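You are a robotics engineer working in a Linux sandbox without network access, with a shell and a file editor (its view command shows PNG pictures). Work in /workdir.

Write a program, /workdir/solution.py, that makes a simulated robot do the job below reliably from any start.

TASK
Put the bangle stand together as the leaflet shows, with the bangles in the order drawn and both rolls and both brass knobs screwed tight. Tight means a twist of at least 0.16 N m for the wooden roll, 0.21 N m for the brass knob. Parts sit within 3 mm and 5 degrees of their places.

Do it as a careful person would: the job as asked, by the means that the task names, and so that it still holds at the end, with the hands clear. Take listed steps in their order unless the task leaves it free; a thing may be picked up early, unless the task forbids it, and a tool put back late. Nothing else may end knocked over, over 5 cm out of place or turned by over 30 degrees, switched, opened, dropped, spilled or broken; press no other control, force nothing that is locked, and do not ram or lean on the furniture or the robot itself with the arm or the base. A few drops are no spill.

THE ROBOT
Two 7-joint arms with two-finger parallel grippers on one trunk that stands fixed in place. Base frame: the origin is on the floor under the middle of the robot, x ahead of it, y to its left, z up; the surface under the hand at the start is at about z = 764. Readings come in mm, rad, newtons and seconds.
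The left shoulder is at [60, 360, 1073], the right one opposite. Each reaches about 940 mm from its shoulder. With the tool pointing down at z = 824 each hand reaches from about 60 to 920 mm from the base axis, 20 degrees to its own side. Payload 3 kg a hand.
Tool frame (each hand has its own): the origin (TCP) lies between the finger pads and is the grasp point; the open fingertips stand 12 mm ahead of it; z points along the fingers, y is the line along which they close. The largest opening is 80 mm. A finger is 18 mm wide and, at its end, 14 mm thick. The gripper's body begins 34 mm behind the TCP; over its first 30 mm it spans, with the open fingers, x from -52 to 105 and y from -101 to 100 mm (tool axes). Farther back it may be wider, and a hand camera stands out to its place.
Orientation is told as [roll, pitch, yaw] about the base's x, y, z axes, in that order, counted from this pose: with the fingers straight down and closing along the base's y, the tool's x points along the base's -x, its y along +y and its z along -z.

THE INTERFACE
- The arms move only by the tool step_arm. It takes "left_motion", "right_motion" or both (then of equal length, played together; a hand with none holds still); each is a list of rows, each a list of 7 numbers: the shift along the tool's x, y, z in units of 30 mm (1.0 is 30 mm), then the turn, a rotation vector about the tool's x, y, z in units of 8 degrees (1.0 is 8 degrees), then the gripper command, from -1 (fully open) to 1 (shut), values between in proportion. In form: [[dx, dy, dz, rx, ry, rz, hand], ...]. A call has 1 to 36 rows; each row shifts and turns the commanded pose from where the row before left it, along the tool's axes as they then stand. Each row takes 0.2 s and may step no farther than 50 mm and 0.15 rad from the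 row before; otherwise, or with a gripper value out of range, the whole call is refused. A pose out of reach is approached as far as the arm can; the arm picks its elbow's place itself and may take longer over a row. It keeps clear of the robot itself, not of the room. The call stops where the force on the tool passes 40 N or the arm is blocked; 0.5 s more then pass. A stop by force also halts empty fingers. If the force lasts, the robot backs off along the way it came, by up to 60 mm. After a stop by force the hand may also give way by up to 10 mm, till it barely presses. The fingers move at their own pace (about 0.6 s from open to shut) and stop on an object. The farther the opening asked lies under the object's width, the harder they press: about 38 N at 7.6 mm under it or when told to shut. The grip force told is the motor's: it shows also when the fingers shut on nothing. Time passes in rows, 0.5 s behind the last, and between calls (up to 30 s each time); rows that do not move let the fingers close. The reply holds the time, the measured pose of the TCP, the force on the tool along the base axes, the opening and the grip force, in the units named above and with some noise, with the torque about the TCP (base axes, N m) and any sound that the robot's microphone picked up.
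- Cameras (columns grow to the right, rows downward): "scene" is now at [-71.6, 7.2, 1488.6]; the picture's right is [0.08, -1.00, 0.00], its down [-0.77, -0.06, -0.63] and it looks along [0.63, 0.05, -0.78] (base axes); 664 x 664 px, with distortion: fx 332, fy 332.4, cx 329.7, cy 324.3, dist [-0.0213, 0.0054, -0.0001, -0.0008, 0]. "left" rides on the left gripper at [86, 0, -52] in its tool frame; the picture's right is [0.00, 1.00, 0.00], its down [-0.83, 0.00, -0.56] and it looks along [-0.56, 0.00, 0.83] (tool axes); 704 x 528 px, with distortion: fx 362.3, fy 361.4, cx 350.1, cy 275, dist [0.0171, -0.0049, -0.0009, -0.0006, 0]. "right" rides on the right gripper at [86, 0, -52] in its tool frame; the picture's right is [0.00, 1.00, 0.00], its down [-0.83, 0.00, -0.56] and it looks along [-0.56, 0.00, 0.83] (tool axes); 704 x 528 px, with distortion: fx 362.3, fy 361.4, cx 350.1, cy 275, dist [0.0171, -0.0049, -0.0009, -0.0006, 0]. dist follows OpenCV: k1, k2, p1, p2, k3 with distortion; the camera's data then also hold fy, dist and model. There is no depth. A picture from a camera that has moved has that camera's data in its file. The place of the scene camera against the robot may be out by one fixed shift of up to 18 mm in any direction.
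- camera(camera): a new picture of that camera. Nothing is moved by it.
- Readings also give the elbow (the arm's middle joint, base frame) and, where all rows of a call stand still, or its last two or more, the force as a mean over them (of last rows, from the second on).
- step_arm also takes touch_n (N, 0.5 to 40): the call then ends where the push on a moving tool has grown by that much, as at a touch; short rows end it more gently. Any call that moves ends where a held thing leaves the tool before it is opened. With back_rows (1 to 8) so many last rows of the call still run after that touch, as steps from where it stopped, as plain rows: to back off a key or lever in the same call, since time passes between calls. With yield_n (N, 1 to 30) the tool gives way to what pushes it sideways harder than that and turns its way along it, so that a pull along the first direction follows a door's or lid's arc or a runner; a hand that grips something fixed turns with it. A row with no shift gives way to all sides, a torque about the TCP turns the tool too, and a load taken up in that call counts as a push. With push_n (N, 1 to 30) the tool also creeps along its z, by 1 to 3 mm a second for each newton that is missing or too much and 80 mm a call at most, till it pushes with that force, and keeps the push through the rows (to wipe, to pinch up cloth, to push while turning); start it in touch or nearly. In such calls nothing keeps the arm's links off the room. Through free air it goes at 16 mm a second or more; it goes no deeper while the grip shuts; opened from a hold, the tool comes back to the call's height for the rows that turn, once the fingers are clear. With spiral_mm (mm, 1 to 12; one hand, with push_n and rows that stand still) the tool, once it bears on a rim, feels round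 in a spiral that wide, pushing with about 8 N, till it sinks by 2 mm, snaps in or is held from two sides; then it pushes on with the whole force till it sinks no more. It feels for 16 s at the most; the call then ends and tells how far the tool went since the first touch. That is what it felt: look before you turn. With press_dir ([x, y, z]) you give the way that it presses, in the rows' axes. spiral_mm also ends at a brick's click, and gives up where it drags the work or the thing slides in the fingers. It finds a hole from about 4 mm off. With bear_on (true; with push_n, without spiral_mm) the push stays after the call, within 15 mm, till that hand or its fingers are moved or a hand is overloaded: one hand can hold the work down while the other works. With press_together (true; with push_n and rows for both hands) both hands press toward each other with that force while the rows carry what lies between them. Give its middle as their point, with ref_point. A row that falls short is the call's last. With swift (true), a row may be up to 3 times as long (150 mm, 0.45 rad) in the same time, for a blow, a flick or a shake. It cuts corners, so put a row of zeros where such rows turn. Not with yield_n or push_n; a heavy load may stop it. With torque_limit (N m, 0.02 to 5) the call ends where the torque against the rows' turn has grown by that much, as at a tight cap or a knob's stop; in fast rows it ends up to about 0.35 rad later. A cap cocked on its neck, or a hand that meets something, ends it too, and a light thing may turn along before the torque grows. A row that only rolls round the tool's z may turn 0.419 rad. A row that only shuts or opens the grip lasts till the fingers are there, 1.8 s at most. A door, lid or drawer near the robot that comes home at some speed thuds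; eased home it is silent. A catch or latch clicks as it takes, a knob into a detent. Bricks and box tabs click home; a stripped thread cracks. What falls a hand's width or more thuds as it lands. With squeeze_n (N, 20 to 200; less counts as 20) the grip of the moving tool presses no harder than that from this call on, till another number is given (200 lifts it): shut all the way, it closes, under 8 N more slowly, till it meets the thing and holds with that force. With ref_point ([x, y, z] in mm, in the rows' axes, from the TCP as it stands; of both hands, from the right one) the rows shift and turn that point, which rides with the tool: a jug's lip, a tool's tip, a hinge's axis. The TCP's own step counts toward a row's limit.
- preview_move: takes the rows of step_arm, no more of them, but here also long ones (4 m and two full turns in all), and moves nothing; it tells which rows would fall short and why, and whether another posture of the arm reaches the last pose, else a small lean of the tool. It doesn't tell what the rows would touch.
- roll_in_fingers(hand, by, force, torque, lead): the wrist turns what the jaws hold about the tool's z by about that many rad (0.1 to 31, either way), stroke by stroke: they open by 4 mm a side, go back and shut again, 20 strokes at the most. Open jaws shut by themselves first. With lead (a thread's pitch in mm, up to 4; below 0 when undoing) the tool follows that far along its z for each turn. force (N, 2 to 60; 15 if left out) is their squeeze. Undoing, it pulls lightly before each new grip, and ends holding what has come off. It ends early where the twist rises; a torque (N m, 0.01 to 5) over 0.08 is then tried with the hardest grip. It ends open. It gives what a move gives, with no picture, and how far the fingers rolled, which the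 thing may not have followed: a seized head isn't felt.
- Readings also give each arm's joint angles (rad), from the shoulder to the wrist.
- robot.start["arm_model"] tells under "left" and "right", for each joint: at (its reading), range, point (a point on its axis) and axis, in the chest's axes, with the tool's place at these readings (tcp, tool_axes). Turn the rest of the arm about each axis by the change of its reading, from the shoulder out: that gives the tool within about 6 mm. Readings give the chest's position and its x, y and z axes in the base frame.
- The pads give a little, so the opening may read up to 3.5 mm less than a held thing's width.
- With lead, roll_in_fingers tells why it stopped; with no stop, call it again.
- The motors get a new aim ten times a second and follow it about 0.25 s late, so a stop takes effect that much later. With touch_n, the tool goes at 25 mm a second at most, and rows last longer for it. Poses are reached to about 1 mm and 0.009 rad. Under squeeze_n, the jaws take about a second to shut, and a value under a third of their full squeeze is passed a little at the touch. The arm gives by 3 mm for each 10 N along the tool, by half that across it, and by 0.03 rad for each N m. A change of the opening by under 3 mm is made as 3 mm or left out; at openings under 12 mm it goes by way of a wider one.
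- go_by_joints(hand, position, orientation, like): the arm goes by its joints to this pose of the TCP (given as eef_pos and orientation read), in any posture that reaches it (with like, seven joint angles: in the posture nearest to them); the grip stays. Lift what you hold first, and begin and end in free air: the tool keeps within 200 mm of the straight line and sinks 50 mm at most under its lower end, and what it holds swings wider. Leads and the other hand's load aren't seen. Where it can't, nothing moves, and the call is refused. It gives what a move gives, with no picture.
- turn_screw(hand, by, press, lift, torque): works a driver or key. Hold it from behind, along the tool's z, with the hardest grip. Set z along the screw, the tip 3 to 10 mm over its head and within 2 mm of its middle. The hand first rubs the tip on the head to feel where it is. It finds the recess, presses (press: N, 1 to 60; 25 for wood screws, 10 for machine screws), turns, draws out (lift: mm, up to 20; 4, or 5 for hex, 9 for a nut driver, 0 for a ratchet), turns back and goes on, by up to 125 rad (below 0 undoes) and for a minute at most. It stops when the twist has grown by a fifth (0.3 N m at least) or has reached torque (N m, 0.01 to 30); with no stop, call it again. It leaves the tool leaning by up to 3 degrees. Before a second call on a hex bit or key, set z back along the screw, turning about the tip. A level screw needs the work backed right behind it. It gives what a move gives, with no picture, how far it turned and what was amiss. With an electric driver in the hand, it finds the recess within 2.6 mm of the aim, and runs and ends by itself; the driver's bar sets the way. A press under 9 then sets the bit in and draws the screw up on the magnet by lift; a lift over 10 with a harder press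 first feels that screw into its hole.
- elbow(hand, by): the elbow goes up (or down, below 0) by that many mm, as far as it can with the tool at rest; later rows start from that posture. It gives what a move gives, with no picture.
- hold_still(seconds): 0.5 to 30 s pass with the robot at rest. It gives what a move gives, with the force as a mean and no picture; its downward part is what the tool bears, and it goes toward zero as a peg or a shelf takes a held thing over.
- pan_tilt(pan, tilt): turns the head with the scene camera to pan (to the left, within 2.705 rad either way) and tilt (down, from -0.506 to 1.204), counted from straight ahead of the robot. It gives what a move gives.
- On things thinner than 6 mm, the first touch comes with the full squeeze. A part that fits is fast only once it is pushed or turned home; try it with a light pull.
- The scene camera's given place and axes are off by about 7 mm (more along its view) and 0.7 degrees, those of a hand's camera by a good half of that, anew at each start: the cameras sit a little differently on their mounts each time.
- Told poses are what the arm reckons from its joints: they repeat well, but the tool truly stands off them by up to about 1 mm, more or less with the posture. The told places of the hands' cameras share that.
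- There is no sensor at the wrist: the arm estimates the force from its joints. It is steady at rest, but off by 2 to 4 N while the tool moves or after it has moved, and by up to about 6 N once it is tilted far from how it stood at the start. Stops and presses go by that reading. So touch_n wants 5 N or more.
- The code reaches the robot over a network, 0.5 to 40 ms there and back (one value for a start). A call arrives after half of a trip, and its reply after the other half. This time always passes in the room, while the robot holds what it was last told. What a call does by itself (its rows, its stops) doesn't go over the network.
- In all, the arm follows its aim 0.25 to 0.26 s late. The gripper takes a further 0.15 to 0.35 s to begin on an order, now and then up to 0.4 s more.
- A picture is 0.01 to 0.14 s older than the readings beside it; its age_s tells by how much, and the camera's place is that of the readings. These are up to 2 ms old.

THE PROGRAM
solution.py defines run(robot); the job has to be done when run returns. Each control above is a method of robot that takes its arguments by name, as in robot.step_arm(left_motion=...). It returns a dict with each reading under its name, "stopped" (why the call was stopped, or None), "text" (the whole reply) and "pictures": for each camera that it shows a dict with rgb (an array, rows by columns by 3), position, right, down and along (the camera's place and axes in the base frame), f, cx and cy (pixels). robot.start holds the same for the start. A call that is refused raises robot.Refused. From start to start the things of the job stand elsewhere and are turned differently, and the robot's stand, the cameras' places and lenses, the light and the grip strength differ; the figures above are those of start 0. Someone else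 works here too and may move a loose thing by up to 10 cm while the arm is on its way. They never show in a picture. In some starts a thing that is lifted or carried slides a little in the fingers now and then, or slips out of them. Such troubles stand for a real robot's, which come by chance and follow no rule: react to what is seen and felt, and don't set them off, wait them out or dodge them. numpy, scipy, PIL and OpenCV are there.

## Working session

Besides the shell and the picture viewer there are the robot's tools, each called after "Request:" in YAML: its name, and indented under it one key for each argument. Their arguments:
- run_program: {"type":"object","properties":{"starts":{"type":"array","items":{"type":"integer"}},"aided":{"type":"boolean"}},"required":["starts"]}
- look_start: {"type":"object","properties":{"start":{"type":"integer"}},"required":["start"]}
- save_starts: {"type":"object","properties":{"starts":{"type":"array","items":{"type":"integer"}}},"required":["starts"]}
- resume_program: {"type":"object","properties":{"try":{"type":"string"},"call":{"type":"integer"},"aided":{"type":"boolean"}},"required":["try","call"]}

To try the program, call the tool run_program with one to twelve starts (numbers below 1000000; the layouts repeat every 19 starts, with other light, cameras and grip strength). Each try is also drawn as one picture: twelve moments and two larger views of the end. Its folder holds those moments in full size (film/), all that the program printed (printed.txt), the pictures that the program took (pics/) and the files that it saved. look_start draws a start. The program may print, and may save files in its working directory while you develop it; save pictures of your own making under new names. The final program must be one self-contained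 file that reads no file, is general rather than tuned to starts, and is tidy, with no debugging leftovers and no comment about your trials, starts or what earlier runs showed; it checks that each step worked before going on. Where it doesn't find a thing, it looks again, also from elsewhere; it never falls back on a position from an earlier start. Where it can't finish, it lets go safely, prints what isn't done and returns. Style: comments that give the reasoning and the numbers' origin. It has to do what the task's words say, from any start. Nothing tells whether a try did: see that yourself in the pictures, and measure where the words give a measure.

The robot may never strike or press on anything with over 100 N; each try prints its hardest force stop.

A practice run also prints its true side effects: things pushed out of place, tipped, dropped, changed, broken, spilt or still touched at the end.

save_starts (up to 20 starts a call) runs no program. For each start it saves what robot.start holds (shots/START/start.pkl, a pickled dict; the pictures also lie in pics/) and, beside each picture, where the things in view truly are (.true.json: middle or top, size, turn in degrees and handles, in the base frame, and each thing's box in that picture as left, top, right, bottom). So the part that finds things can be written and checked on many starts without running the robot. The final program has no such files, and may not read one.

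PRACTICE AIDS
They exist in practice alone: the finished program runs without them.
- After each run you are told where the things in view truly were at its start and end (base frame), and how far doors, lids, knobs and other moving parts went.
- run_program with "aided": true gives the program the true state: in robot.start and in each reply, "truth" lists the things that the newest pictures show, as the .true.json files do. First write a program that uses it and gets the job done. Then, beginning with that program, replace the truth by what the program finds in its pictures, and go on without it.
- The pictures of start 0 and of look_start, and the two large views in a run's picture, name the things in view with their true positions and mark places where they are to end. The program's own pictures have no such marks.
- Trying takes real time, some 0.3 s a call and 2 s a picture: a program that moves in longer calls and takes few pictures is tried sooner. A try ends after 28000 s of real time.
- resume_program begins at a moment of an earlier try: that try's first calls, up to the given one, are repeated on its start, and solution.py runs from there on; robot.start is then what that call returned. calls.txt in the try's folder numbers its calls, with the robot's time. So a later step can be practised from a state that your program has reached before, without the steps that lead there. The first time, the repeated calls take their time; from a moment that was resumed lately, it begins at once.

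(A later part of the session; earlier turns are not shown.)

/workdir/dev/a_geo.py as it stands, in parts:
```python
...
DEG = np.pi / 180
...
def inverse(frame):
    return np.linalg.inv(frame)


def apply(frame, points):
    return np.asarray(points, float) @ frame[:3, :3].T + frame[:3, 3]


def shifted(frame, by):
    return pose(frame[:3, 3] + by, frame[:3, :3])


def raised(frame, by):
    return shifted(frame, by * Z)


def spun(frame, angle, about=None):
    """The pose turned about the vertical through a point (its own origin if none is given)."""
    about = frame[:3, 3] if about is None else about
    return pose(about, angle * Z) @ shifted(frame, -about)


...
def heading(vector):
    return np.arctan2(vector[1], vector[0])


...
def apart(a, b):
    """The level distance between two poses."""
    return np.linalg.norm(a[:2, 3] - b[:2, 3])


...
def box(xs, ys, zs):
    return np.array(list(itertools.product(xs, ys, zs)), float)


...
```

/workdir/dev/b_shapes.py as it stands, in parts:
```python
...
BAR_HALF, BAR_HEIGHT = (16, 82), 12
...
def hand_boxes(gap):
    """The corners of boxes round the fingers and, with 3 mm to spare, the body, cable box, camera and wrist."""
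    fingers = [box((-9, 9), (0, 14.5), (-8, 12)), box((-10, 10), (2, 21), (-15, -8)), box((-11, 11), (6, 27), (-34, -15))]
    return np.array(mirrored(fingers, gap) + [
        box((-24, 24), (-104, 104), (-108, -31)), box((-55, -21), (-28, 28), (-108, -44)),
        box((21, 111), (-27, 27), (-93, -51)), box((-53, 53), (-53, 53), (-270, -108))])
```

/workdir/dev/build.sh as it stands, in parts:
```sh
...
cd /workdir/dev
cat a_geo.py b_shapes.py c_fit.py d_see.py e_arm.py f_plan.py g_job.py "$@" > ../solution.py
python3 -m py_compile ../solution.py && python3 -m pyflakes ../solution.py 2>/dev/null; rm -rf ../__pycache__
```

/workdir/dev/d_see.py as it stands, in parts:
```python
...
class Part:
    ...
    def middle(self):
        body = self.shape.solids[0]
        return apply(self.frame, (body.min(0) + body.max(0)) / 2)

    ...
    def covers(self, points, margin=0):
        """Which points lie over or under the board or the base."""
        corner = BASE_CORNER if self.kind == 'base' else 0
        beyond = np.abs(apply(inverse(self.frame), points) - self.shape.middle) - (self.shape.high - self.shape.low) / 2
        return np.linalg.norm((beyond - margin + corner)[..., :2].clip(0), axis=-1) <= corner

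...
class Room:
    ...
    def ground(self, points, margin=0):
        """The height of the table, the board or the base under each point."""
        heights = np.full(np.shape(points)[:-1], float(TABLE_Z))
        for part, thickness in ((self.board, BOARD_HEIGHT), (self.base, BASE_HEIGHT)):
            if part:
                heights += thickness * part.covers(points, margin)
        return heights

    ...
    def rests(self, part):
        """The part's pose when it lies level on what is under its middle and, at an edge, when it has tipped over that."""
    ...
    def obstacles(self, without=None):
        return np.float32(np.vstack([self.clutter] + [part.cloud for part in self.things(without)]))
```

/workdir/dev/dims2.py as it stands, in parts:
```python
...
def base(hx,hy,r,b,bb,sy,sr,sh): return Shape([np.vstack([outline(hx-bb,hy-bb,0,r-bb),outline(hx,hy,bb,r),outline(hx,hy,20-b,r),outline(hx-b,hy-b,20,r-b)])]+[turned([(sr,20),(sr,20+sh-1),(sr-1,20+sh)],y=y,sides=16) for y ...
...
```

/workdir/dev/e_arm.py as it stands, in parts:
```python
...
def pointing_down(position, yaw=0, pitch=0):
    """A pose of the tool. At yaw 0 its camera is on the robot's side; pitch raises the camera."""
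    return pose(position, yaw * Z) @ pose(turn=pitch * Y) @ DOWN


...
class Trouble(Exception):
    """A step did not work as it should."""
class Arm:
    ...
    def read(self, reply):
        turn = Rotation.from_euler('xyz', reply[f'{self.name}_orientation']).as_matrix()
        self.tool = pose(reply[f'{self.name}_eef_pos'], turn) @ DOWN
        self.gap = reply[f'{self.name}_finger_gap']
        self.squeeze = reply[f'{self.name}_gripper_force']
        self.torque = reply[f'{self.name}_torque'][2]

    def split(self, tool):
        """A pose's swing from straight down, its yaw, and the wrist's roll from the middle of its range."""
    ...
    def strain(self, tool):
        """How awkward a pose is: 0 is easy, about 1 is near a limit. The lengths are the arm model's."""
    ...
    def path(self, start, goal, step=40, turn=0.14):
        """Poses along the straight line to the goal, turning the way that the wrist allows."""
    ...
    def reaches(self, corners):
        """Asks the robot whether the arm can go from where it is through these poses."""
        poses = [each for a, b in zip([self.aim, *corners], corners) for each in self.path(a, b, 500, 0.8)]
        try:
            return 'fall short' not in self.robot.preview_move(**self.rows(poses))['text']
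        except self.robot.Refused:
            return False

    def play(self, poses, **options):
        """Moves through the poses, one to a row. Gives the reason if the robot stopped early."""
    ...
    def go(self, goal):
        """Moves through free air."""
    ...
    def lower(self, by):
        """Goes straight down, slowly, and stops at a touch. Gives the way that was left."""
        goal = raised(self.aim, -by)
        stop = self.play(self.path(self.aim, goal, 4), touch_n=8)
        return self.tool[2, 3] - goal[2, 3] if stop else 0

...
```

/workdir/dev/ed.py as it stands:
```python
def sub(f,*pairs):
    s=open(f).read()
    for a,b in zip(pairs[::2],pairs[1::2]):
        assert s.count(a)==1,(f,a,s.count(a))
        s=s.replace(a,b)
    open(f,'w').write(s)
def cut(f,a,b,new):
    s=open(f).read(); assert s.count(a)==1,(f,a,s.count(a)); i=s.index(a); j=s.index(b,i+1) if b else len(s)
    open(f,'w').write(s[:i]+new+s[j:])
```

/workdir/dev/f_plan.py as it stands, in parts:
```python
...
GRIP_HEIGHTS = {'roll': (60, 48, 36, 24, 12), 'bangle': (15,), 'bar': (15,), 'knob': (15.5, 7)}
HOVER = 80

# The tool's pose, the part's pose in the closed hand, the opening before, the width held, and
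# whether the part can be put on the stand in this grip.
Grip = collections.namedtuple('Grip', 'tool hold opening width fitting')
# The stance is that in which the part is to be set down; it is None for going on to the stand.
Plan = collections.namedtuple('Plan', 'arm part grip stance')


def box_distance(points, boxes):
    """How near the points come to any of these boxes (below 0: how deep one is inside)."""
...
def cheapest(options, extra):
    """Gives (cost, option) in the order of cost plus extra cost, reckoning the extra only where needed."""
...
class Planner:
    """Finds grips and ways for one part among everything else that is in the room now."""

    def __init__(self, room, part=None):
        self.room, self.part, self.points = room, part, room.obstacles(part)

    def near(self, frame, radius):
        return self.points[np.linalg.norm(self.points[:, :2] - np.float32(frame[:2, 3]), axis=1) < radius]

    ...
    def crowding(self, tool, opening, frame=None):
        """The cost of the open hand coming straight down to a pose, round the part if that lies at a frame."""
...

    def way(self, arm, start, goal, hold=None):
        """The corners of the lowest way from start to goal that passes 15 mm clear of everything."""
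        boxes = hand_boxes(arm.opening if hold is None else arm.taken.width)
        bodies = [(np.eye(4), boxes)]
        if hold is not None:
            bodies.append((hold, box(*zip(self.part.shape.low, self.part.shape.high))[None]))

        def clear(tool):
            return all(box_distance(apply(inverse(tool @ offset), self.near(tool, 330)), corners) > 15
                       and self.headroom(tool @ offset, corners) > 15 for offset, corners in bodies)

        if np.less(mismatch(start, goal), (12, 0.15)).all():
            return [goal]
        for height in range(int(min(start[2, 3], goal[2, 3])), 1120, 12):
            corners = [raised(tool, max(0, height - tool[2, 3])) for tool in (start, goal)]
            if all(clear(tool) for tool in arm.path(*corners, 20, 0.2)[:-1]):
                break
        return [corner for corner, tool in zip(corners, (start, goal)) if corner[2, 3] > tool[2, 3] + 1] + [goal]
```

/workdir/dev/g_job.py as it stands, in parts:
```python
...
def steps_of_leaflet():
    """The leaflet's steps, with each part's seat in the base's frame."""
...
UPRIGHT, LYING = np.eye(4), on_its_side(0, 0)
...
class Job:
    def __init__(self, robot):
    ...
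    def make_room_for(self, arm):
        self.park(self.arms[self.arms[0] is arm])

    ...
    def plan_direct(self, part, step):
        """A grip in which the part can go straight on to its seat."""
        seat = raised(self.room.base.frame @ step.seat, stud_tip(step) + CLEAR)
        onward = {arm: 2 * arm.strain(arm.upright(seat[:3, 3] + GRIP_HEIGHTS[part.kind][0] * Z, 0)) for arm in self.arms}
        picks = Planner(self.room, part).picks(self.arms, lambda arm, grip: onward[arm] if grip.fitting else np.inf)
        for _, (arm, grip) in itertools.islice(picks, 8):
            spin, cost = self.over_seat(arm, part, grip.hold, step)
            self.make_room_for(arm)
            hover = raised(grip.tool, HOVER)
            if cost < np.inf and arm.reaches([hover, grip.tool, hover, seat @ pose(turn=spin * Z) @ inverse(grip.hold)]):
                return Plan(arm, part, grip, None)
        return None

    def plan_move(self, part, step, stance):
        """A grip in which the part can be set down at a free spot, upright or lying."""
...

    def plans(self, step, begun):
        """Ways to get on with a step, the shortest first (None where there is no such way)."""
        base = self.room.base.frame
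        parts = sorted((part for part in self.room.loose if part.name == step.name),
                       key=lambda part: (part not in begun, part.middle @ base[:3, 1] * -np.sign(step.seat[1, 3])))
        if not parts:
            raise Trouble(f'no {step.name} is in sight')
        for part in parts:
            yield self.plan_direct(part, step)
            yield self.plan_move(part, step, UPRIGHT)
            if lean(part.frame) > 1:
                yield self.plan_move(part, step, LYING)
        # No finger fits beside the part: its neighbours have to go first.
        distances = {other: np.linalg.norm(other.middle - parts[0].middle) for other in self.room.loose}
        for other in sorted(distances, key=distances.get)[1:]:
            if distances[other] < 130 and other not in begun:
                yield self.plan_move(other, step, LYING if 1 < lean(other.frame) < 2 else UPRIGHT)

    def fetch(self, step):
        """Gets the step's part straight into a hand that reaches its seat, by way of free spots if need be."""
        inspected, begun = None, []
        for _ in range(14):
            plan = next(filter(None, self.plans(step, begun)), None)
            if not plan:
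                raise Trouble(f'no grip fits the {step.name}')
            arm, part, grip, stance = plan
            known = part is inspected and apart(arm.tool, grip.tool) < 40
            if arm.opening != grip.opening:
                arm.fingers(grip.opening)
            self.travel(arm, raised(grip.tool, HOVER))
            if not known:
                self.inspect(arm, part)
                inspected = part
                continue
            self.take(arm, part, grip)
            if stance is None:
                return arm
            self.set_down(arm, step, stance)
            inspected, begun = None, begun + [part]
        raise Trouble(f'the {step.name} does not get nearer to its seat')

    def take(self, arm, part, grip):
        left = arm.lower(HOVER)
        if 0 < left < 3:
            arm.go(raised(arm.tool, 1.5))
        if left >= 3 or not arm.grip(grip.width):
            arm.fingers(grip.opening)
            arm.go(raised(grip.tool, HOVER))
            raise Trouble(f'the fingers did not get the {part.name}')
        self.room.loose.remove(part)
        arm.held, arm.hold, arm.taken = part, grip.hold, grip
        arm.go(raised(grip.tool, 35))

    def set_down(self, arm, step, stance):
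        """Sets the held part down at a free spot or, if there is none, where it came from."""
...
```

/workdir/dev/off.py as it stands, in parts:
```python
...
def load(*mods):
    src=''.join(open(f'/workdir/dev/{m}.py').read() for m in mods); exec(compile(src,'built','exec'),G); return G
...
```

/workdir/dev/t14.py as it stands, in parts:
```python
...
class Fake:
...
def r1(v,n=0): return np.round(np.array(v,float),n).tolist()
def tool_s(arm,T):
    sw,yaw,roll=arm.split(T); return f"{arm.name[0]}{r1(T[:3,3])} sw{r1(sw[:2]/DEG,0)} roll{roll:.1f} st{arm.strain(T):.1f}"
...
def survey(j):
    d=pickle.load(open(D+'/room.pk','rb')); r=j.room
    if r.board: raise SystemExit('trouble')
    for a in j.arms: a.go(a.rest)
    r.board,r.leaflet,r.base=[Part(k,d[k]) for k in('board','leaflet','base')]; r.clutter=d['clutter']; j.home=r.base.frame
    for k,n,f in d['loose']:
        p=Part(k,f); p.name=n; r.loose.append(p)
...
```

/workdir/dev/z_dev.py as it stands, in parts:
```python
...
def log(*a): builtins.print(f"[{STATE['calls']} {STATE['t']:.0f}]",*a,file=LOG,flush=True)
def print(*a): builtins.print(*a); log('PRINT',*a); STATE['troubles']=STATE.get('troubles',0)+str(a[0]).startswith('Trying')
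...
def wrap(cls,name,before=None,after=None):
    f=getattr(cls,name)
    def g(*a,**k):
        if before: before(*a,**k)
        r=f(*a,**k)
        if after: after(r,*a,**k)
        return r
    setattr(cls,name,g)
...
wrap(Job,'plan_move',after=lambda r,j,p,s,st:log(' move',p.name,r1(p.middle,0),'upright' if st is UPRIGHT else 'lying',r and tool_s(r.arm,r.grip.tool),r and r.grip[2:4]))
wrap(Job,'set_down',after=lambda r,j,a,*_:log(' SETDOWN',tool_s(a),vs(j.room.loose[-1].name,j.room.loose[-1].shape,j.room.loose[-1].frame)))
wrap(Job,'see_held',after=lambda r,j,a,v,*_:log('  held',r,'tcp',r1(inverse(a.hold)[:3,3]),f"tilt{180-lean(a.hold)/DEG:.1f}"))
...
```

```bash
cd /workdir/dev; export OMP_NUM_THREADS=1 OPENBLAS_NUM_THREADS=1; cat > t17.py <<'E'
# offline: is there a first plan for parts that were moved at random by up to 10 cm?
import sys; sys.path.insert(0,'/workdir/dev')
src=open('/workdir/dev/t14.py').read().split('for D in sorted')[0]; exec(src)
Job.take=_take; Job.set_down=_sd
def room(DD,nbuilt):
    global D
    D=DD; j=Job(Fake()); j.survey(); r=j.room
    for st in steps_of_leaflet()[:nbuilt]:
        p=min([p for p in r.loose if p.name==st.name],key=lambda p:p.middle[1]*-np.sign(st.seat[1,3])); r.loose.remove(p); p.frame=r.base.frame@st.seat; r.built.append(p)
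    return j
if __name__=='__main__':
  rng=np.random.default_rng(int(sys.argv[1])); T=time.time(); DS=sorted(glob.glob('/workdir/runs/01[56]_*')); out=[]
  while time.time()-T<float(sys.argv[2]):
    DD=DS[rng.integers(19)]; n=int(rng.choice([0,1,1,2,3,5,6,7,8,8,9,10])); j=room(DD,n); r=j.room; st=steps_of_leaflet()[n]
    p=min([p for p in r.loose if p.name==st.name],key=lambda p:p.middle[1]*-np.sign(st.seat[1,3]))
    if st.name in('roll','knob'):
        for q in [q for q in r.loose if q.name==st.name and q is not p]: q.name='other'
    f0=p.frame; tree=cKDTree(r.obstacles(p))
    for _ in range(200):
        a=rng.uniform(0,6.3); p.frame=spun(shifted(f0,rng.uniform(50,100)*np.array([np.cos(a),np.sin(a),0])),rng.uniform(-.5,.5)); p.frame=r.rests(p)[-1]
        if tree.query(p.cloud)[0].min()>10 and r.board.covers(p.middle) and p.middle[0]<900: break
    else: continue
    t0=time.time(); k=None
    for k,pl in enumerate(j.plans(st,[])):
        if pl: break
    res='NONE' if not pl else 'other' if pl.part is not p else k
    print(DD[-3:],st.name[-6:],res,r1(p.middle),f'{time.time()-t0:.0f}s',flush=True)
    if not pl: out.append((DD,n,p.frame)); pickle.dump(out,open(f'/tmp/none{sys.argv[1]}.pk','wb'))
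E
python3 t17.py 1 500 > /tmp/a.txt 2>&1 & python3 t17.py 2 500 > /tmp/b.txt 2>&1; wait; cat /tmp/a.txt /tmp/b.txt | awk '{print $2,$3}' | sort | uniq -c; grep -h -E "NONE|other" /tmp/a.txt /tmp/b.txt | sort -k2 | head -70
```

```text
    670 bangle 0
     14 bangle 1
    155 bar 0
     84 bar 1
     26 bar NONE
    291 knob 0
      6 knob 1
     23 roll 0
    209 roll 1
    128 roll 2
      1 roll other
203 bar NONE [627.0, -129.0, 779.0] 1s
194 bar NONE [732.0, -28.0, 779.0] 2s
194 bar NONE [742.0, -22.0, 779.0] 2s
194 bar NONE [747.0, -65.0, 779.0] 2s
202 bar NONE [793.0, -5.0, 779.0] 1s
198 bar NONE [800.0, -58.0, 779.0] 1s
201 bar NONE [807.0, 34.0, 779.0] 0s
199 bar NONE [830.0, 20.0, 779.0] 0s
207 bar NONE [833.0, -30.0, 779.0] 0s
199 bar NONE [834.0, 85.0, 779.0] 0s
199 bar NONE [837.0, -18.0, 779.0] 0s
195 bar NONE [842.0, -26.0, 779.0] 0s
199 bar NONE [847.0, 28.0, 779.0] 0s
200 bar NONE [856.0, -56.0, 779.0] 0s
201 bar NONE [868.0, 51.0, 779.0] 0s
200 bar NONE [873.0, -31.0, 779.0] 0s
200 bar NONE [873.0, -39.0, 779.0] 0s
200 bar NONE [873.0, 2.0, 779.0] 0s
201 bar NONE [877.0, -30.0, 779.0] 0s
201 bar NONE [877.0, 44.0, 779.0] 0s
200 bar NONE [886.0, -81.0, 779.0] 0s
198 bar NONE [887.0, -146.0, 779.0] 0s
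200 bar NONE [889.0, 40.0, 779.0] 0s
200 bar NONE [892.0, -11.0, 779.0] 0s
198 bar NONE [895.0, -140.0, 779.0] 0s
201 bar NONE [899.0, -74.0, 779.0] 0s
200 roll other [896.0, -59.0, 794.0] 1s
```

```bash
cd /workdir/dev; export OMP_NUM_THREADS=1 OPENBLAS_NUM_THREADS=1; python3 - <<'E'
from ed import *
sub('f_plan.py','''# The stance is that in which the part is to be set down; it is None for going on to the stand.
Plan = collections.namedtuple('Plan', 'arm part grip stance')
''','''# The part goes on to the stand, unless it is to be set down in a stance or slid along by a shift.
Plan = collections.namedtuple('Plan', 'arm part grip stance shift', defaults=(None, None))
''','''    def way(self, arm''','''    def shifts(self, arms):
        """(cost, shift) for sliding the bar to where it can be gripped, cheapest first."""
        frame, corners = self.part.frame, box(*zip(self.part.shape.low, self.part.shape.high))[None]
        others = self.near(frame, 300)

        def gap(shift):
            return box_distance(apply(inverse(shifted(frame, shift)), others), corners)

        def then(shift):
            moved = Part(self.part.kind, shifted(frame, shift))
            if (min(gap(shift * share) for share in np.linspace(0.1, 1, 10)) < min(5, gap(0) - 1)
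                    or (self.room.ground(moved.middle + box((-25, 25), (-25, 25), (0,)))
                        .max() != self.room.ground(self.part.middle))):
                return np.inf
            picks = Planner(self.room, moved, self.points).picks(arms, lambda _, grip: 0.5 * (not grip.fitting))
            return next(picks, [np.inf])[0]

        return cheapest([(length / 60, length * frame[:3, :3] @ [np.cos(angle), np.sin(angle), 0] * [1, 1, 0])
                         for length in (30, 60, 100, 150) for angle in np.arange(0, 360, 22.5) * DEG], then)

    def presses(self, arms, shift):
        """(cost, (arm, grip)) for setting the fingertips on the bar's top and going along by a shift."""
        options, fingers = [], hand_boxes(PRESS_GAP)[:2].reshape(-1, 3)
        for y, yaw, pitch in itertools.product((0, -30, 30, -73, 73), range(0, 360, 30), (0, -15, 15, -30, 30)):
            # The fingers' lowest edge starts 2 mm over the bar.
            tool = pointing_down((0, 0, 0), yaw * DEG, pitch * DEG)
            corners = apply(tool, fingers)
            edge = corners[corners[:, 2] < corners[:, 2].min() + 0.1].mean(0)
            tool = shifted(tool, apply(self.part.frame, (0, y, BAR_HEIGHT + 2)) - edge)
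            options += [(abs(y) / 150 + abs(pitch) / 100 + max(arm.strain(tool), arm.strain(shifted(tool, shift))),
                         (arm, Grip(tool, None, PRESS_GAP, None, False))) for arm in arms]
        return cheapest(options, lambda option: sum(
            self.crowding(shifted(option[1].tool, share * shift), PRESS_GAP, shifted(self.part.frame, share * shift))
            for share in np.linspace(0, 1, 6)) / 3)

    def way(self, arm''','''    def __init__(self, room, part=None):
        self.room, self.part, self.points = room, part, room.obstacles(part)
''','''    def __init__(self, room, part=None, points=None):
        self.room, self.part = room, part
        self.points = room.obstacles(part) if points is None else points
''',"HOVER = 80\n","HOVER = 80\n# To slide a part, the fingertips press on it this far apart.\nPRESS_GAP = 12\n")
sub('g_job.py',"return Plan(arm, part, grip, None)","return Plan(arm, part, grip)",
'''    def plans(self, step, begun):''','''    def plan_slide(self, part):
        """A way to slide the bar out of a place where the hand is too wide to grip it."""
        planner = Planner(self.room, part)
        for _, shift in itertools.islice(planner.shifts(self.arms), 6):
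            for _, (arm, grip) in itertools.islice(planner.presses(self.arms, shift), 2):
                self.make_room_for(arm)
                if arm.reaches([raised(grip.tool, HOVER), grip.tool, shifted(grip.tool, shift)]):
                    return Plan(arm, part, grip, shift=shift)
        return None

    def plans(self, step, begun):''',
'''                yield self.plan_move(part, step, LYING)
        # No finger''','''                yield self.plan_move(part, step, LYING)
            if part.kind == 'bar':
                yield self.plan_slide(part)
        # No finger''',
"arm, part, grip, stance = plan","arm, part, grip, stance, shift = plan",
'''            self.take(arm, part, grip)
            if stance is None:
                return arm
            self.set_down(arm, step, stance)
''','''            if shift is not None:
                self.slide(arm, part, shift)
            else:
                self.take(arm, part, grip)
                if stance is None:
                    return arm
                self.set_down(arm, step, stance)
''','''    def take(self, arm, part, grip):''','''    def slide(self, arm, part, shift):
        """Presses on the part and draws it along; the pads hold better on wood than wood on the board."""
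        touched = 0 < arm.lower(HOVER + 10) < 14
        if touched:
            arm.play(arm.path(arm.aim, shifted(arm.aim, shift), 5), push_n=8, press_dir=(-arm.aim[2, :3]).tolist())
            part.frame = shifted(part.frame, shift)
        arm.go(raised(arm.tool, HOVER))
        if not touched:
            raise Trouble(f'the fingers did not get onto the {part.name}')

    def take(self, arm, part, grip):''')
sub('t14.py','''for D in sorted''','''def sl(j,arm,part,shift):
    print('  slide',r1(part.middle),r1(shift),tool_s(arm,raised(arm.tool,-HOVER)),f'cpu{time.process_time()-t0:.0f}'); part.frame=shifted(part.frame,shift)
Job.slide=sl
for D in sorted''')
sub('z_dev.py',"wrap(Job,'set_down'","wrap(Job,'plan_slide',after=lambda r,j,p:log(' slide',r1(p.middle,0),r and tool_s(r.arm,r.grip.tool),r and r1(r.shift)))\nwrap(Job,'set_down'")
E
cat > /tmp/sl.py <<'E'
import sys; sys.path.insert(0,'/workdir/dev')
src=open('/workdir/dev/t17.py').read().split("if __name__")[0]; exec(src)
for DD,n,f in pickle.load(open(f'/tmp/none{sys.argv[1]}.pk','rb')):
    j=room(DD,n); p=[p for p in j.room.loose if p.kind=='bar'][0]; p.frame=f; t0=time.time(); pl=j.plan_slide(p)
    print(DD[-3:],r1(p.middle),round(heading(f[:3,1])/DEG),pl and (r1(pl.shift),tool_s(pl.arm,pl.grip.tool)),f'{time.time()-t0:.0f}s',flush=True)
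E
python3 /tmp/sl.py 1 > /tmp/a.txt 2>&1 & python3 /tmp/sl.py 2 > /tmp/b.txt 2>&1; wait; cat /tmp/a.txt /tmp/b.txt
```

```text
199 [834.0, 85.0, 779.0] 101 ([-50.0, 33.0, -0.0], 'l[836.0, 84.0, 802.0] sw[-15.0, -26.0] roll0.5 st0.1') 8s
200 [873.0, -31.0, 779.0] 90 ([-58.0, -139.0, 0.0], 'r[875.0, -103.0, 802.0] sw[15.0, -26.0] roll-0.4 st0.5') 4s
198 [895.0, -140.0, 779.0] 83 ([-119.0, -92.0, -0.0], 'r[887.0, -212.0, 802.0] sw[0.0, -30.0] roll-1.1 st0.2') 4s
200 [873.0, -39.0, 779.0] 95 ([-96.0, -115.0, 0.0], 'r[882.0, -111.0, 802.0] sw[15.0, -26.0] roll-0.4 st0.5') 4s
200 [873.0, 2.0, 779.0] 88 ([-103.0, 109.0, -0.0], 'l[877.0, 75.0, 802.0] sw[-15.0, -26.0] roll0.5 st0.7') 3s
201 [807.0, 34.0, 779.0] 65 ([3.0, 60.0, -0.0], 'l[822.0, 61.0, 802.0] sw[-0.0, -30.0] roll-1.8 st0.3') 4s
195 [842.0, -26.0, 779.0] 99 ([-59.0, -81.0, -0.0], 'r[844.0, -25.0, 802.0] sw[15.0, -26.0] roll-0.6 st0.4') 4s
200 [892.0, -11.0, 779.0] 80 ([-54.0, -84.0, 0.0], 'r[881.0, -82.0, 802.0] sw[15.0, -26.0] roll-0.5 st0.7') 4s
201 [877.0, -30.0, 779.0] 115 ([-13.0, 27.0, -0.0], 'l[848.0, 36.0, 802.0] sw[-0.0, -30.0] roll-1.7 st0.7') 4s
199 [847.0, 28.0, 779.0] 91 ([-56.0, 22.0, -0.0], 'l[846.0, 100.0, 802.0] sw[-15.0, -26.0] roll0.5 st0.1') 10s
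199 [837.0, -18.0, 779.0] 84 ([-47.0, -37.0, 0.0], 'r[836.0, -47.0, 802.0] sw[15.0, -26.0] roll-0.6 st0.2') 8s
194 [732.0, -28.0, 779.0] 90 ([-43.0, -42.0, -0.0], 'r[732.0, -28.0, 799.0] sw[0.0, -0.0] roll-1.2 st0.1') 26s
203 [627.0, -129.0, 779.0] 83 ([26.0, -15.0, 0.0], 'r[621.0, -129.0, 801.0] sw[0.0, 15.0] roll-1.1 st0.0') 8s
201 [877.0, 44.0, 779.0] 90 ([-71.0, 71.0, -0.0], 'l[878.0, 74.0, 802.0] sw[-15.0, -26.0] roll0.5 st0.7') 3s
199 [830.0, 20.0, 779.0] 84 ([-95.0, 116.0, -0.0], 'l[839.0, 92.0, 802.0] sw[-15.0, -26.0] roll0.5 st0.1') 9s
198 [887.0, -146.0, 779.0] 101 ([-83.0, -55.0, -0.0], 'r[894.0, -175.0, 802.0] sw[15.0, -26.0] roll-0.3 st0.5') 3s
207 [833.0, -30.0, 779.0] 95 ([-39.0, -46.0, 0.0], 'r[835.0, -30.0, 802.0] sw[-0.0, -30.0] roll1.7 st0.5') 6s
200 [886.0, -81.0, 779.0] 115 ([-68.0, -73.0, -0.0], 'r[887.0, -81.0, 802.0] sw[-0.0, -30.0] roll1.8 st1.2') 3s
194 [742.0, -22.0, 779.0] 85 ([-57.0, -18.0, -0.0], 'r[742.0, -22.0, 799.0] sw[0.0, -0.0] roll-1.2 st0.3') 21s
200 [889.0, 40.0, 779.0] 63 ([-23.0, -20.0, 0.0], 'r[858.0, -26.0, 802.0] sw[-0.0, -30.0] roll1.7 st1.0') 3s
194 [747.0, -65.0, 779.0] 91 ([-60.0, -1.0, -0.0], 'r[747.0, -65.0, 799.0] sw[0.0, -0.0] roll-1.2 st0.1') 19s
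202 [793.0, -5.0, 779.0] 89 ([-56.0, -22.0, -0.0], 'r[795.0, -5.0, 802.0] sw[-0.0, -30.0] roll1.6 st0.2') 10s
198 [800.0, -58.0, 779.0] 82 ([18.0, -24.0, 0.0], 'r[806.0, -58.0, 801.0] sw[-0.0, -15.0] roll1.9 st0.5') 7s
201 [899.0, -74.0, 779.0] 100 None 3s
200 [856.0, -56.0, 779.0] 101 ([-56.0, -83.0, 0.0], 'r[872.0, -126.0, 802.0] sw[15.0, -26.0] roll-0.4 st0.3') 4s
201 [868.0, 51.0, 779.0] 93 ([-74.0, 67.0, -0.0], 'l[868.0, 80.0, 802.0] sw[-15.0, -26.0] roll0.5 st0.5') 3s
```

```bash
cd /workdir/dev && ls -la && wc -l [a-g]_*.py z_dev.py && cat build.sh
```

```text
total 316
drwxr-xr-x 6 agent agent  4096 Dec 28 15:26 .
drwxr-xr-x 8 agent agent  4096 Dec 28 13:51 ..
-rw-r--r-- 1 agent agent  6560 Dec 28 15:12 a_geo.py
-rw-r--r-- 1 agent agent  4631 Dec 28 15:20 b_shapes.py
drwxr-xr-x 2 agent agent  4096 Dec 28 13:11 bak14
drwxr-xr-x 2 agent agent  4096 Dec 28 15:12 bak17
-rwxr-xr-x 1 agent agent   229 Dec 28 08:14 build.sh
-rw-r--r-- 1 agent agent 12063 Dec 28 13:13 c_fit.py
-rw-r--r-- 1 agent agent  6847 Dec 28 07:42 cal.pkl
-rw-r--r-- 1 agent agent  1835 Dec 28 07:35 cal1.py
-rw-r--r-- 1 agent agent  1841 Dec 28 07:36 cal2.py
-rw-r--r-- 1 agent agent  3126 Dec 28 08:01 calf.pkl
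-rw-r--r-- 1 agent agent   359 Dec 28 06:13 cam.py
-rw-r--r-- 1 agent agent 14735 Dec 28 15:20 d_see.py
-rw-r--r-- 1 agent agent  2269 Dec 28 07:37 dims.py
-rw-r--r-- 1 agent agent  2166 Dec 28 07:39 dims2.py
-rw-r--r-- 1 agent agent  8488 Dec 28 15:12 e_arm.py
-rw-r--r-- 1 agent agent   348 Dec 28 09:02 ed.py
-rw-r--r-- 1 agent agent   886 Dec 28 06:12 ex1.py
-rw-r--r-- 1 agent agent  1587 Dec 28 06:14 ex2.py
-rw-r--r-- 1 agent agent   854 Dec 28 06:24 ex3.py
-rw-r--r-- 1 agent agent  1766 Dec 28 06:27 ex4.py
-rw-r--r-- 1 agent agent  3589 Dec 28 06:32 ex5.py
-rw-r--r-- 1 agent agent  2747 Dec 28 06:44 ex6.py
-rw-r--r-- 1 agent agent  2659 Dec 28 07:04 ex7.py
-rw-r--r-- 1 agent agent  2553 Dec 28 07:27 ex8.py
-rw-r--r-- 1 agent agent 12909 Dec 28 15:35 f_plan.py
-rw-r--r-- 1 agent agent 31949 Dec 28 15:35 g_job.py
-rw-r--r-- 1 agent agent  1118 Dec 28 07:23 lay.py
-rwxr-xr-x 1 agent agent   413 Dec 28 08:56 lg
-rw-r--r-- 1 agent agent  3100 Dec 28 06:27 lib0.py
-rw-r--r-- 1 agent agent  3043 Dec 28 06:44 lib1.py
-rw-r--r-- 1 agent agent   603 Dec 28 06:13 mont.py
-rw-r--r-- 1 agent agent  2025 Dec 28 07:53 off.py
drwxr-xr-x 2 agent agent  4096 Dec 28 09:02 old1
drwxr-xr-x 2 agent agent  4096 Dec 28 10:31 old2
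-rw-r--r-- 1 agent agent    22 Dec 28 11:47 resume.txt
-rw-r--r-- 1 agent agent   630 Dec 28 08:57 rv.py
-rw-r--r-- 1 agent agent   838 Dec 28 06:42 sq.py
-rw-r--r-- 1 agent agent   687 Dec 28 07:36 t1.py
-rw-r--r-- 1 agent agent   811 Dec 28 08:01 t10.py
-rw-r--r-- 1 agent agent   686 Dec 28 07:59 t11.py
-rw-r--r-- 1 agent agent   699 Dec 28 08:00 t12.py
-rw-r--r-- 1 agent agent  1518 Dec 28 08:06 t13.py
-rw-r--r-- 1 agent agent  3108 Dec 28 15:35 t14.py
-rw-r--r-- 1 agent agent  1387 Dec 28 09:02 t15.py
-rw-r--r-- 1 agent agent  1123 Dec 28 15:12 t16.py
-rw-r--r-- 1 agent agent  1762 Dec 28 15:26 t17.py
-rw-r--r-- 1 agent agent   765 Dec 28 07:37 t2.py
-rw-r--r-- 1 agent agent   999 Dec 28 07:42 t3.py
-rw-r--r-- 1 agent agent  1389 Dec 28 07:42 t4.py
-rw-r--r-- 1 agent agent   914 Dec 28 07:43 t5.py
-rw-r--r-- 1 agent agent  1616 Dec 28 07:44 t6.py
-rw-r--r-- 1 agent agent  1437 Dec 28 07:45 t7.py
-rw-r--r-- 1 agent agent  1572 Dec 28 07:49 t8.py
-rw-r--r-- 1 agent agent   661 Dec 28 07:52 t9.py
-rw-r--r-- 1 agent agent   276 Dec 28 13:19 y_survey.py
-rw-r--r-- 1 agent agent  7855 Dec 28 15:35 z_dev.py
  177 a_geo.py
   80 b_shapes.py
  216 c_fit.py
  263 d_see.py
  182 e_arm.py
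  217 f_plan.py
  634 g_job.py
  103 z_dev.py
 1872 total
#!/bin/sh
cd /workdir/dev
cat a_geo.py b_shapes.py c_fit.py d_see.py e_arm.py f_plan.py g_job.py "$@" > ../solution.py
python3 -m py_compile ../solution.py && python3 -m pyflakes ../solution.py 2>/dev/null; rm -rf ../__pycache__
```

```bash
cd /workdir/dev && cat a_geo.py b_shapes.py
```

```text
"""Puts the bangle stand together: rolls, bangles, top bar, knobs.

Lengths are in mm, angles in rad unless a name says degrees. A pose is a 4 x 4 matrix.
"""
import collections
import functools
import heapq
import itertools

import cv2
import numpy as np
from scipy.ndimage import maximum_filter
from scipy.spatial import ConvexHull, cKDTree
from scipy.spatial.transform import Rotation

X, Y, Z = np.eye(3)
DEG = np.pi / 180


# ---------------------------------------------------------------- geometry

def pose(position=(0, 0, 0), turn=(0, 0, 0)):
    """The pose with this position and this rotation (a matrix or a rotation vector)."""
    result = np.eye(4)
    turn = np.asarray(turn, float)
    result[:3, :3] = turn if turn.ndim == 2 else cv2.Rodrigues(turn)[0]
    result[:3, 3] = position
    return result


def inverse(frame):
    return np.linalg.inv(frame)


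def apply(frame, points):
    return np.asarray(points, float) @ frame[:3, :3].T + frame[:3, 3]


def shifted(frame, by):
    return pose(frame[:3, 3] + by, frame[:3, :3])


def raised(frame, by):
    return shifted(frame, by * Z)


def spun(frame, angle, about=None):
    """The pose turned about the vertical through a point (its own origin if none is given)."""
    about = frame[:3, 3] if about is None else about
    return pose(about, angle * Z) @ shifted(frame, -about)


def unit(vector):
    return vector / (np.linalg.norm(vector) + 1e-12)


def rotation_vector(frame):
    return Rotation.from_matrix(frame[:3, :3]).as_rotvec()


def heading(vector):
    return np.arctan2(vector[1], vector[0])


def wrapped(angle):
    return (angle + np.pi) % (2 * np.pi) - np.pi


def lean(frame):
    """The angle between a part's own z and the vertical."""
    return np.arccos(np.clip(frame[2, 2], -1, 1))


def apart(a, b):
    """The level distance between two poses."""
    return np.linalg.norm(a[:2, 3] - b[:2, 3])


def mismatch(a, b):
    """The distance and the angle between two poses."""
    step = inverse(a) @ b
    return np.linalg.norm(step[:3, 3]), np.linalg.norm(rotation_vector(step))


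def circle(radius, z, x=0, y=0, sides=48):
    angle = np.linspace(0, 2 * np.pi, sides + 1)
    return np.c_[x + radius * np.cos(angle), y + radius * np.sin(angle), np.full(sides + 1, z)]


def turned(profile, x=0, y=0, sides=48):
    """The corners of a solid of revolution with the profile [(radius, z), ...]."""
    return np.vstack([circle(radius, z, x, y, sides) for radius, z in profile])


def outline(half_x, half_y, z, radius=0):
    """A closed rectangle, its corners rounded by the radius."""
    ring = circle(radius, z, sides=24)
    corners = [ring[6 * i:6 * i + (7 if radius else 1)] + [sx * (half_x - radius), sy * (half_y - radius), 0]
               for i, (sx, sy) in enumerate([(1, 1), (-1, 1), (-1, -1), (1, -1)])]
    return np.vstack(corners + [corners[0][:1]])


def box(xs, ys, zs):
    return np.array(list(itertools.product(xs, ys, zs)), float)


def along(lines, spacing):
    """Evenly spaced points on polylines, and the lines' directions there."""
    starts = np.vstack([line[:-1] for line in lines])
    steps = np.vstack([np.diff(line, axis=0) for line in lines])
    lengths = np.linalg.norm(steps, axis=1) + 1e-9
    ends = np.cumsum(lengths)
    marks = np.arange(spacing / 2, ends[-1], spacing)
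    index = np.searchsorted(ends, marks)
    directions = steps[index] / lengths[index, None]
    return starts[index] + directions * (marks - ends[index] + lengths[index])[:, None], directions


class Shape:
    """A thing as convex solids, whose silhouettes are edges in a picture, and further sharp lines.

    A ring has a bore (radius, height of its upper rim), through which one can look.
    """

    def __init__(self, solids, lines=(), bore=None):
        self.solids, self.lines, self.bore = solids, list(lines), bore
        self.faces = [np.unique(ConvexHull(solid).equations.round(5), axis=0) for solid in solids]
        self.corners = np.vstack(self.solids + self.lines)
        self.low, self.high = self.corners.min(0), self.corners.max(0)
        self.middle = (self.low + self.high) / 2

    def skin(self):
        """Points about 3 mm apart all over the surface."""
        random, points = np.random.default_rng(0), [self.corners]
        for solid in self.solids:
            for triangle in solid[ConvexHull(solid).simplices]:
                area = np.linalg.norm(np.cross(*(triangle[1:] - triangle[0]))) / 2
                points.append(random.dirichlet([0.7] * 3, int(area / 3) + 1) @ triangle)
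        points = np.vstack(points)
        return points[np.unique((points / 3).round(), axis=0, return_index=True)[1]]

    def core(self):
        """Points well inside the material, at which a picture shows the thing's colour."""
        if self.bore:
            return circle(self.bore[0] + 1.4, 0.7 * self.bore[1], sides=32)
        body = self.solids[0]
        return body.mean(0) + 0.6 * (self.skin[::len(self.skin) // 60] - body.mean(0))

    def edges(self, eye, spacing):
        """Points on the edges that an eye sees, and the edges' directions (all in the thing's frame)."""
        lines = list(self.lines)
        for solid in self.solids:
            rays = solid - eye
            ahead = (rays / np.linalg.norm(rays, axis=1, keepdims=True)).mean(0)
            flat = rays @ np.linalg.svd(ahead[None])[2][1:].T / np.maximum(rays @ ahead, 1)[:, None]
            rim = cv2.convexHull(np.float32(100 * flat), returnPoints=False)[:, 0]
            lines.append(solid[np.r_[rim, rim[0]]])
        points, directions = along(lines, spacing)
        shown = ~self.hides(points, eye, -0.25)
        return points[shown], directions[shown]

    def hides(self, points, eye, margin):
        """Which sight lines pass through the solids grown by the margin (all in the thing's frame)."""
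        hidden = np.zeros(len(points), bool)
        for faces in self.faces:
            outside = points @ faces[:, :3].T + faces[:, 3] - margin
            rate = (eye - points) @ faces[:, :3].T + 1e-9
            crossing = -outside / rate
            enter = np.where(rate < 0, crossing, 0).max(1).clip(0)
            hidden |= enter < np.where(rate > 0, crossing, 1).min(1)
        if self.bore:
            radius, top = self.bore
            at_rim = points + (eye - points) * ((top - points[:, 2]) / (eye[2] - points[:, 2]))[:, None]
            hidden &= np.maximum(np.hypot(*points.T[:2]), np.hypot(*at_rim.T[:2])) > radius + 0.05
        return hidden


# ---------------------------------------------------------------- the kit and the hand
# All sizes were measured in close pictures. A part's frame lies in the middle of its underside,
# z up as it sits in the finished stand, y along the base or the bar.

TABLE_Z = 764
BOARD_HALF, BOARD_HEIGHT = (170, 380), 9
BASE_HALF, BASE_CORNER, BASE_HEIGHT = (52, 110), 26, 20
BASE_STUD, STUD_Y, STUD_RADIUS, TIP_RADIUS = 12, 58, 4.1, 3.1
ROLL_RADIUS, ROLL_BODY, ROLL_LENGTH = 21, 66, 89
BANGLE_RADIUS, BANGLE_HEIGHT = 30, 14
BAR_HALF, BAR_HEIGHT = (16, 82), 12
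KNOB_RADIUS, KNOB_BAND, KNOB_HEIGHT = 14, 11.3, 21
LEAFLET_SLANT = pose(Z, 27 * DEG * Y)


def stud(z0, z1, y=0):
    return turned([(STUD_RADIUS, z0), (STUD_RADIUS, z1 - 2), (TIP_RADIUS, z1)], y=y, sides=16)


SHAPES = {
    # The board's short edges count three times, as its grain looks much like the long ones.
    'board': Shape([np.vstack([outline(*BOARD_HALF, z) for z in (0, BOARD_HEIGHT)])],
                   [outline(*BOARD_HALF, BOARD_HEIGHT)[i:i + 2] for i in (0, 2, 0, 2)]),
    'base': Shape([np.vstack([outline(BASE_HALF[0] - cut, BASE_HALF[1] - cut, z, BASE_CORNER - cut)
                              for cut, z in [(1, 0), (0, 1), (0, BASE_HEIGHT - 2.7), (2.7, BASE_HEIGHT)]])]
                  + [stud(BASE_HEIGHT, BASE_HEIGHT + BASE_STUD, y) for y in (STUD_Y, -STUD_Y)],
                  [circle(TIP_RADIUS, BASE_HEIGHT + BASE_STUD, y=y) for y in (STUD_Y, -STUD_Y)]),
    'roll': Shape([turned([(ROLL_RADIUS, 0), (ROLL_RADIUS, ROLL_BODY - 4), (17, ROLL_BODY)]),
                   stud(ROLL_BODY, ROLL_LENGTH)],
                  [circle(ROLL_RADIUS, z) for z in (0, 14, ROLL_BODY - 4)]
                  + [circle(5, 0), circle(17, ROLL_BODY), circle(TIP_RADIUS, ROLL_LENGTH)]),
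    'bangle': Shape([turned([(28.4, 0), (29.3, 0.9), (29.3, BANGLE_HEIGHT - 0.9), (28.4, BANGLE_HEIGHT)])],
                    [circle(26.6, z) for z in (0.4, BANGLE_HEIGHT - 0.4)], bore=(26.6, BANGLE_HEIGHT - 0.4)),
    'bar': Shape([np.vstack([outline(*BAR_HALF, z) for z in (0, BAR_HEIGHT)])],
                 [outline(*BAR_HALF, BAR_HEIGHT)] + [circle(5.2, BAR_HEIGHT, y=y) for y in (STUD_Y, -STUD_Y)]),
    'knob': Shape([turned([(KNOB_RADIUS, 0)] + [(KNOB_RADIUS * np.cos(a), KNOB_BAND + 10 * np.sin(a))
                                                 for a in np.linspace(0, 1.5, 9)], sides=32)],
                  [circle(KNOB_RADIUS, KNOB_BAND), circle(KNOB_RADIUS, 0), circle(4.5, 0)]),
    # The leaflet (A3) leans back by 27 degrees; its lines are the frames of its lower pictures.
    'leaflet': Shape([apply(LEAFLET_SLANT, box((0, 2), (-210, 210), (3, 297)))],
                     [apply(LEAFLET_SLANT, line) for line in
                      [[(0, y, 10), (0, y, 187)] for y in (-200, -67, 67, 200)]
                      + [[(0, -200, z), (0, 200, z)] for z in (10, 99, 187)]]),
}


@functools.lru_cache
def stand_shape(kinds):
    """Some of base, rolls (the left one first) and bar, on their seats, as one thing."""
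    seats = {'base': [(0, 0, 0)], 'roll': [(0, y, BASE_HEIGHT) for y in (STUD_Y, -STUD_Y)],
             'bar': [(0, 0, BASE_HEIGHT + ROLL_BODY)]}
    placed = [(SHAPES[kind], seats[kind].pop(0)) for kind in kinds]
    return Shape([solid + seat for shape, seat in placed for solid in shape.solids],
                 [line + seat for shape, seat in placed for line in shape.lines])


def mirrored(pieces, gap):
    """Both fingers' pieces, given for one finger with y counted from the face of its pad."""
    return [(piece + gap / 2 * Y) * [1, side, 1] for piece in pieces for side in (1, -1)]


FINGER = [box((-9, 9), (0, 14), (-8, 12)),
          np.vstack([box((-9, 9), (6, 16), (-8,)), box((-11, 11), (10, 27), (-37,))])]

# The fingers' sharp edges as the hand's camera sees them, from which its true place is found.
FINGER_EDGES = [np.array(line, float) for line in (
    [(9, 0, 10.3), (9, 14.45, 10.3), (9, 14.45, -5)], [(9, 9.35, 10.3), (9, 9.35, -5)],
    [(9, 8.2, -5), (-8, 8.2, -5), (-8, 1, -5)], [(9, 16.45, -6), (9, 26.7, -21)])]
CAMERA_MOUNT = pose([86.4, 0, -52.4], -34.25 * DEG * Y) @ pose(turn=90 * DEG * Z)


@functools.lru_cache
def hand_boxes(gap):
    """The corners of boxes round the fingers and, with 3 mm to spare, the body, cable box, camera and wrist."""
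    fingers = [box((-9, 9), (0, 14.5), (-8, 12)), box((-10, 10), (2, 21), (-15, -8)), box((-11, 11), (6, 27), (-34, -15))]
    return np.array(mirrored(fingers, gap) + [
        box((-24, 24), (-104, 104), (-108, -31)), box((-55, -21), (-28, 28), (-108, -44)),
        box((21, 111), (-27, 27), (-93, -51)), box((-53, 53), (-53, 53), (-270, -108))])
```

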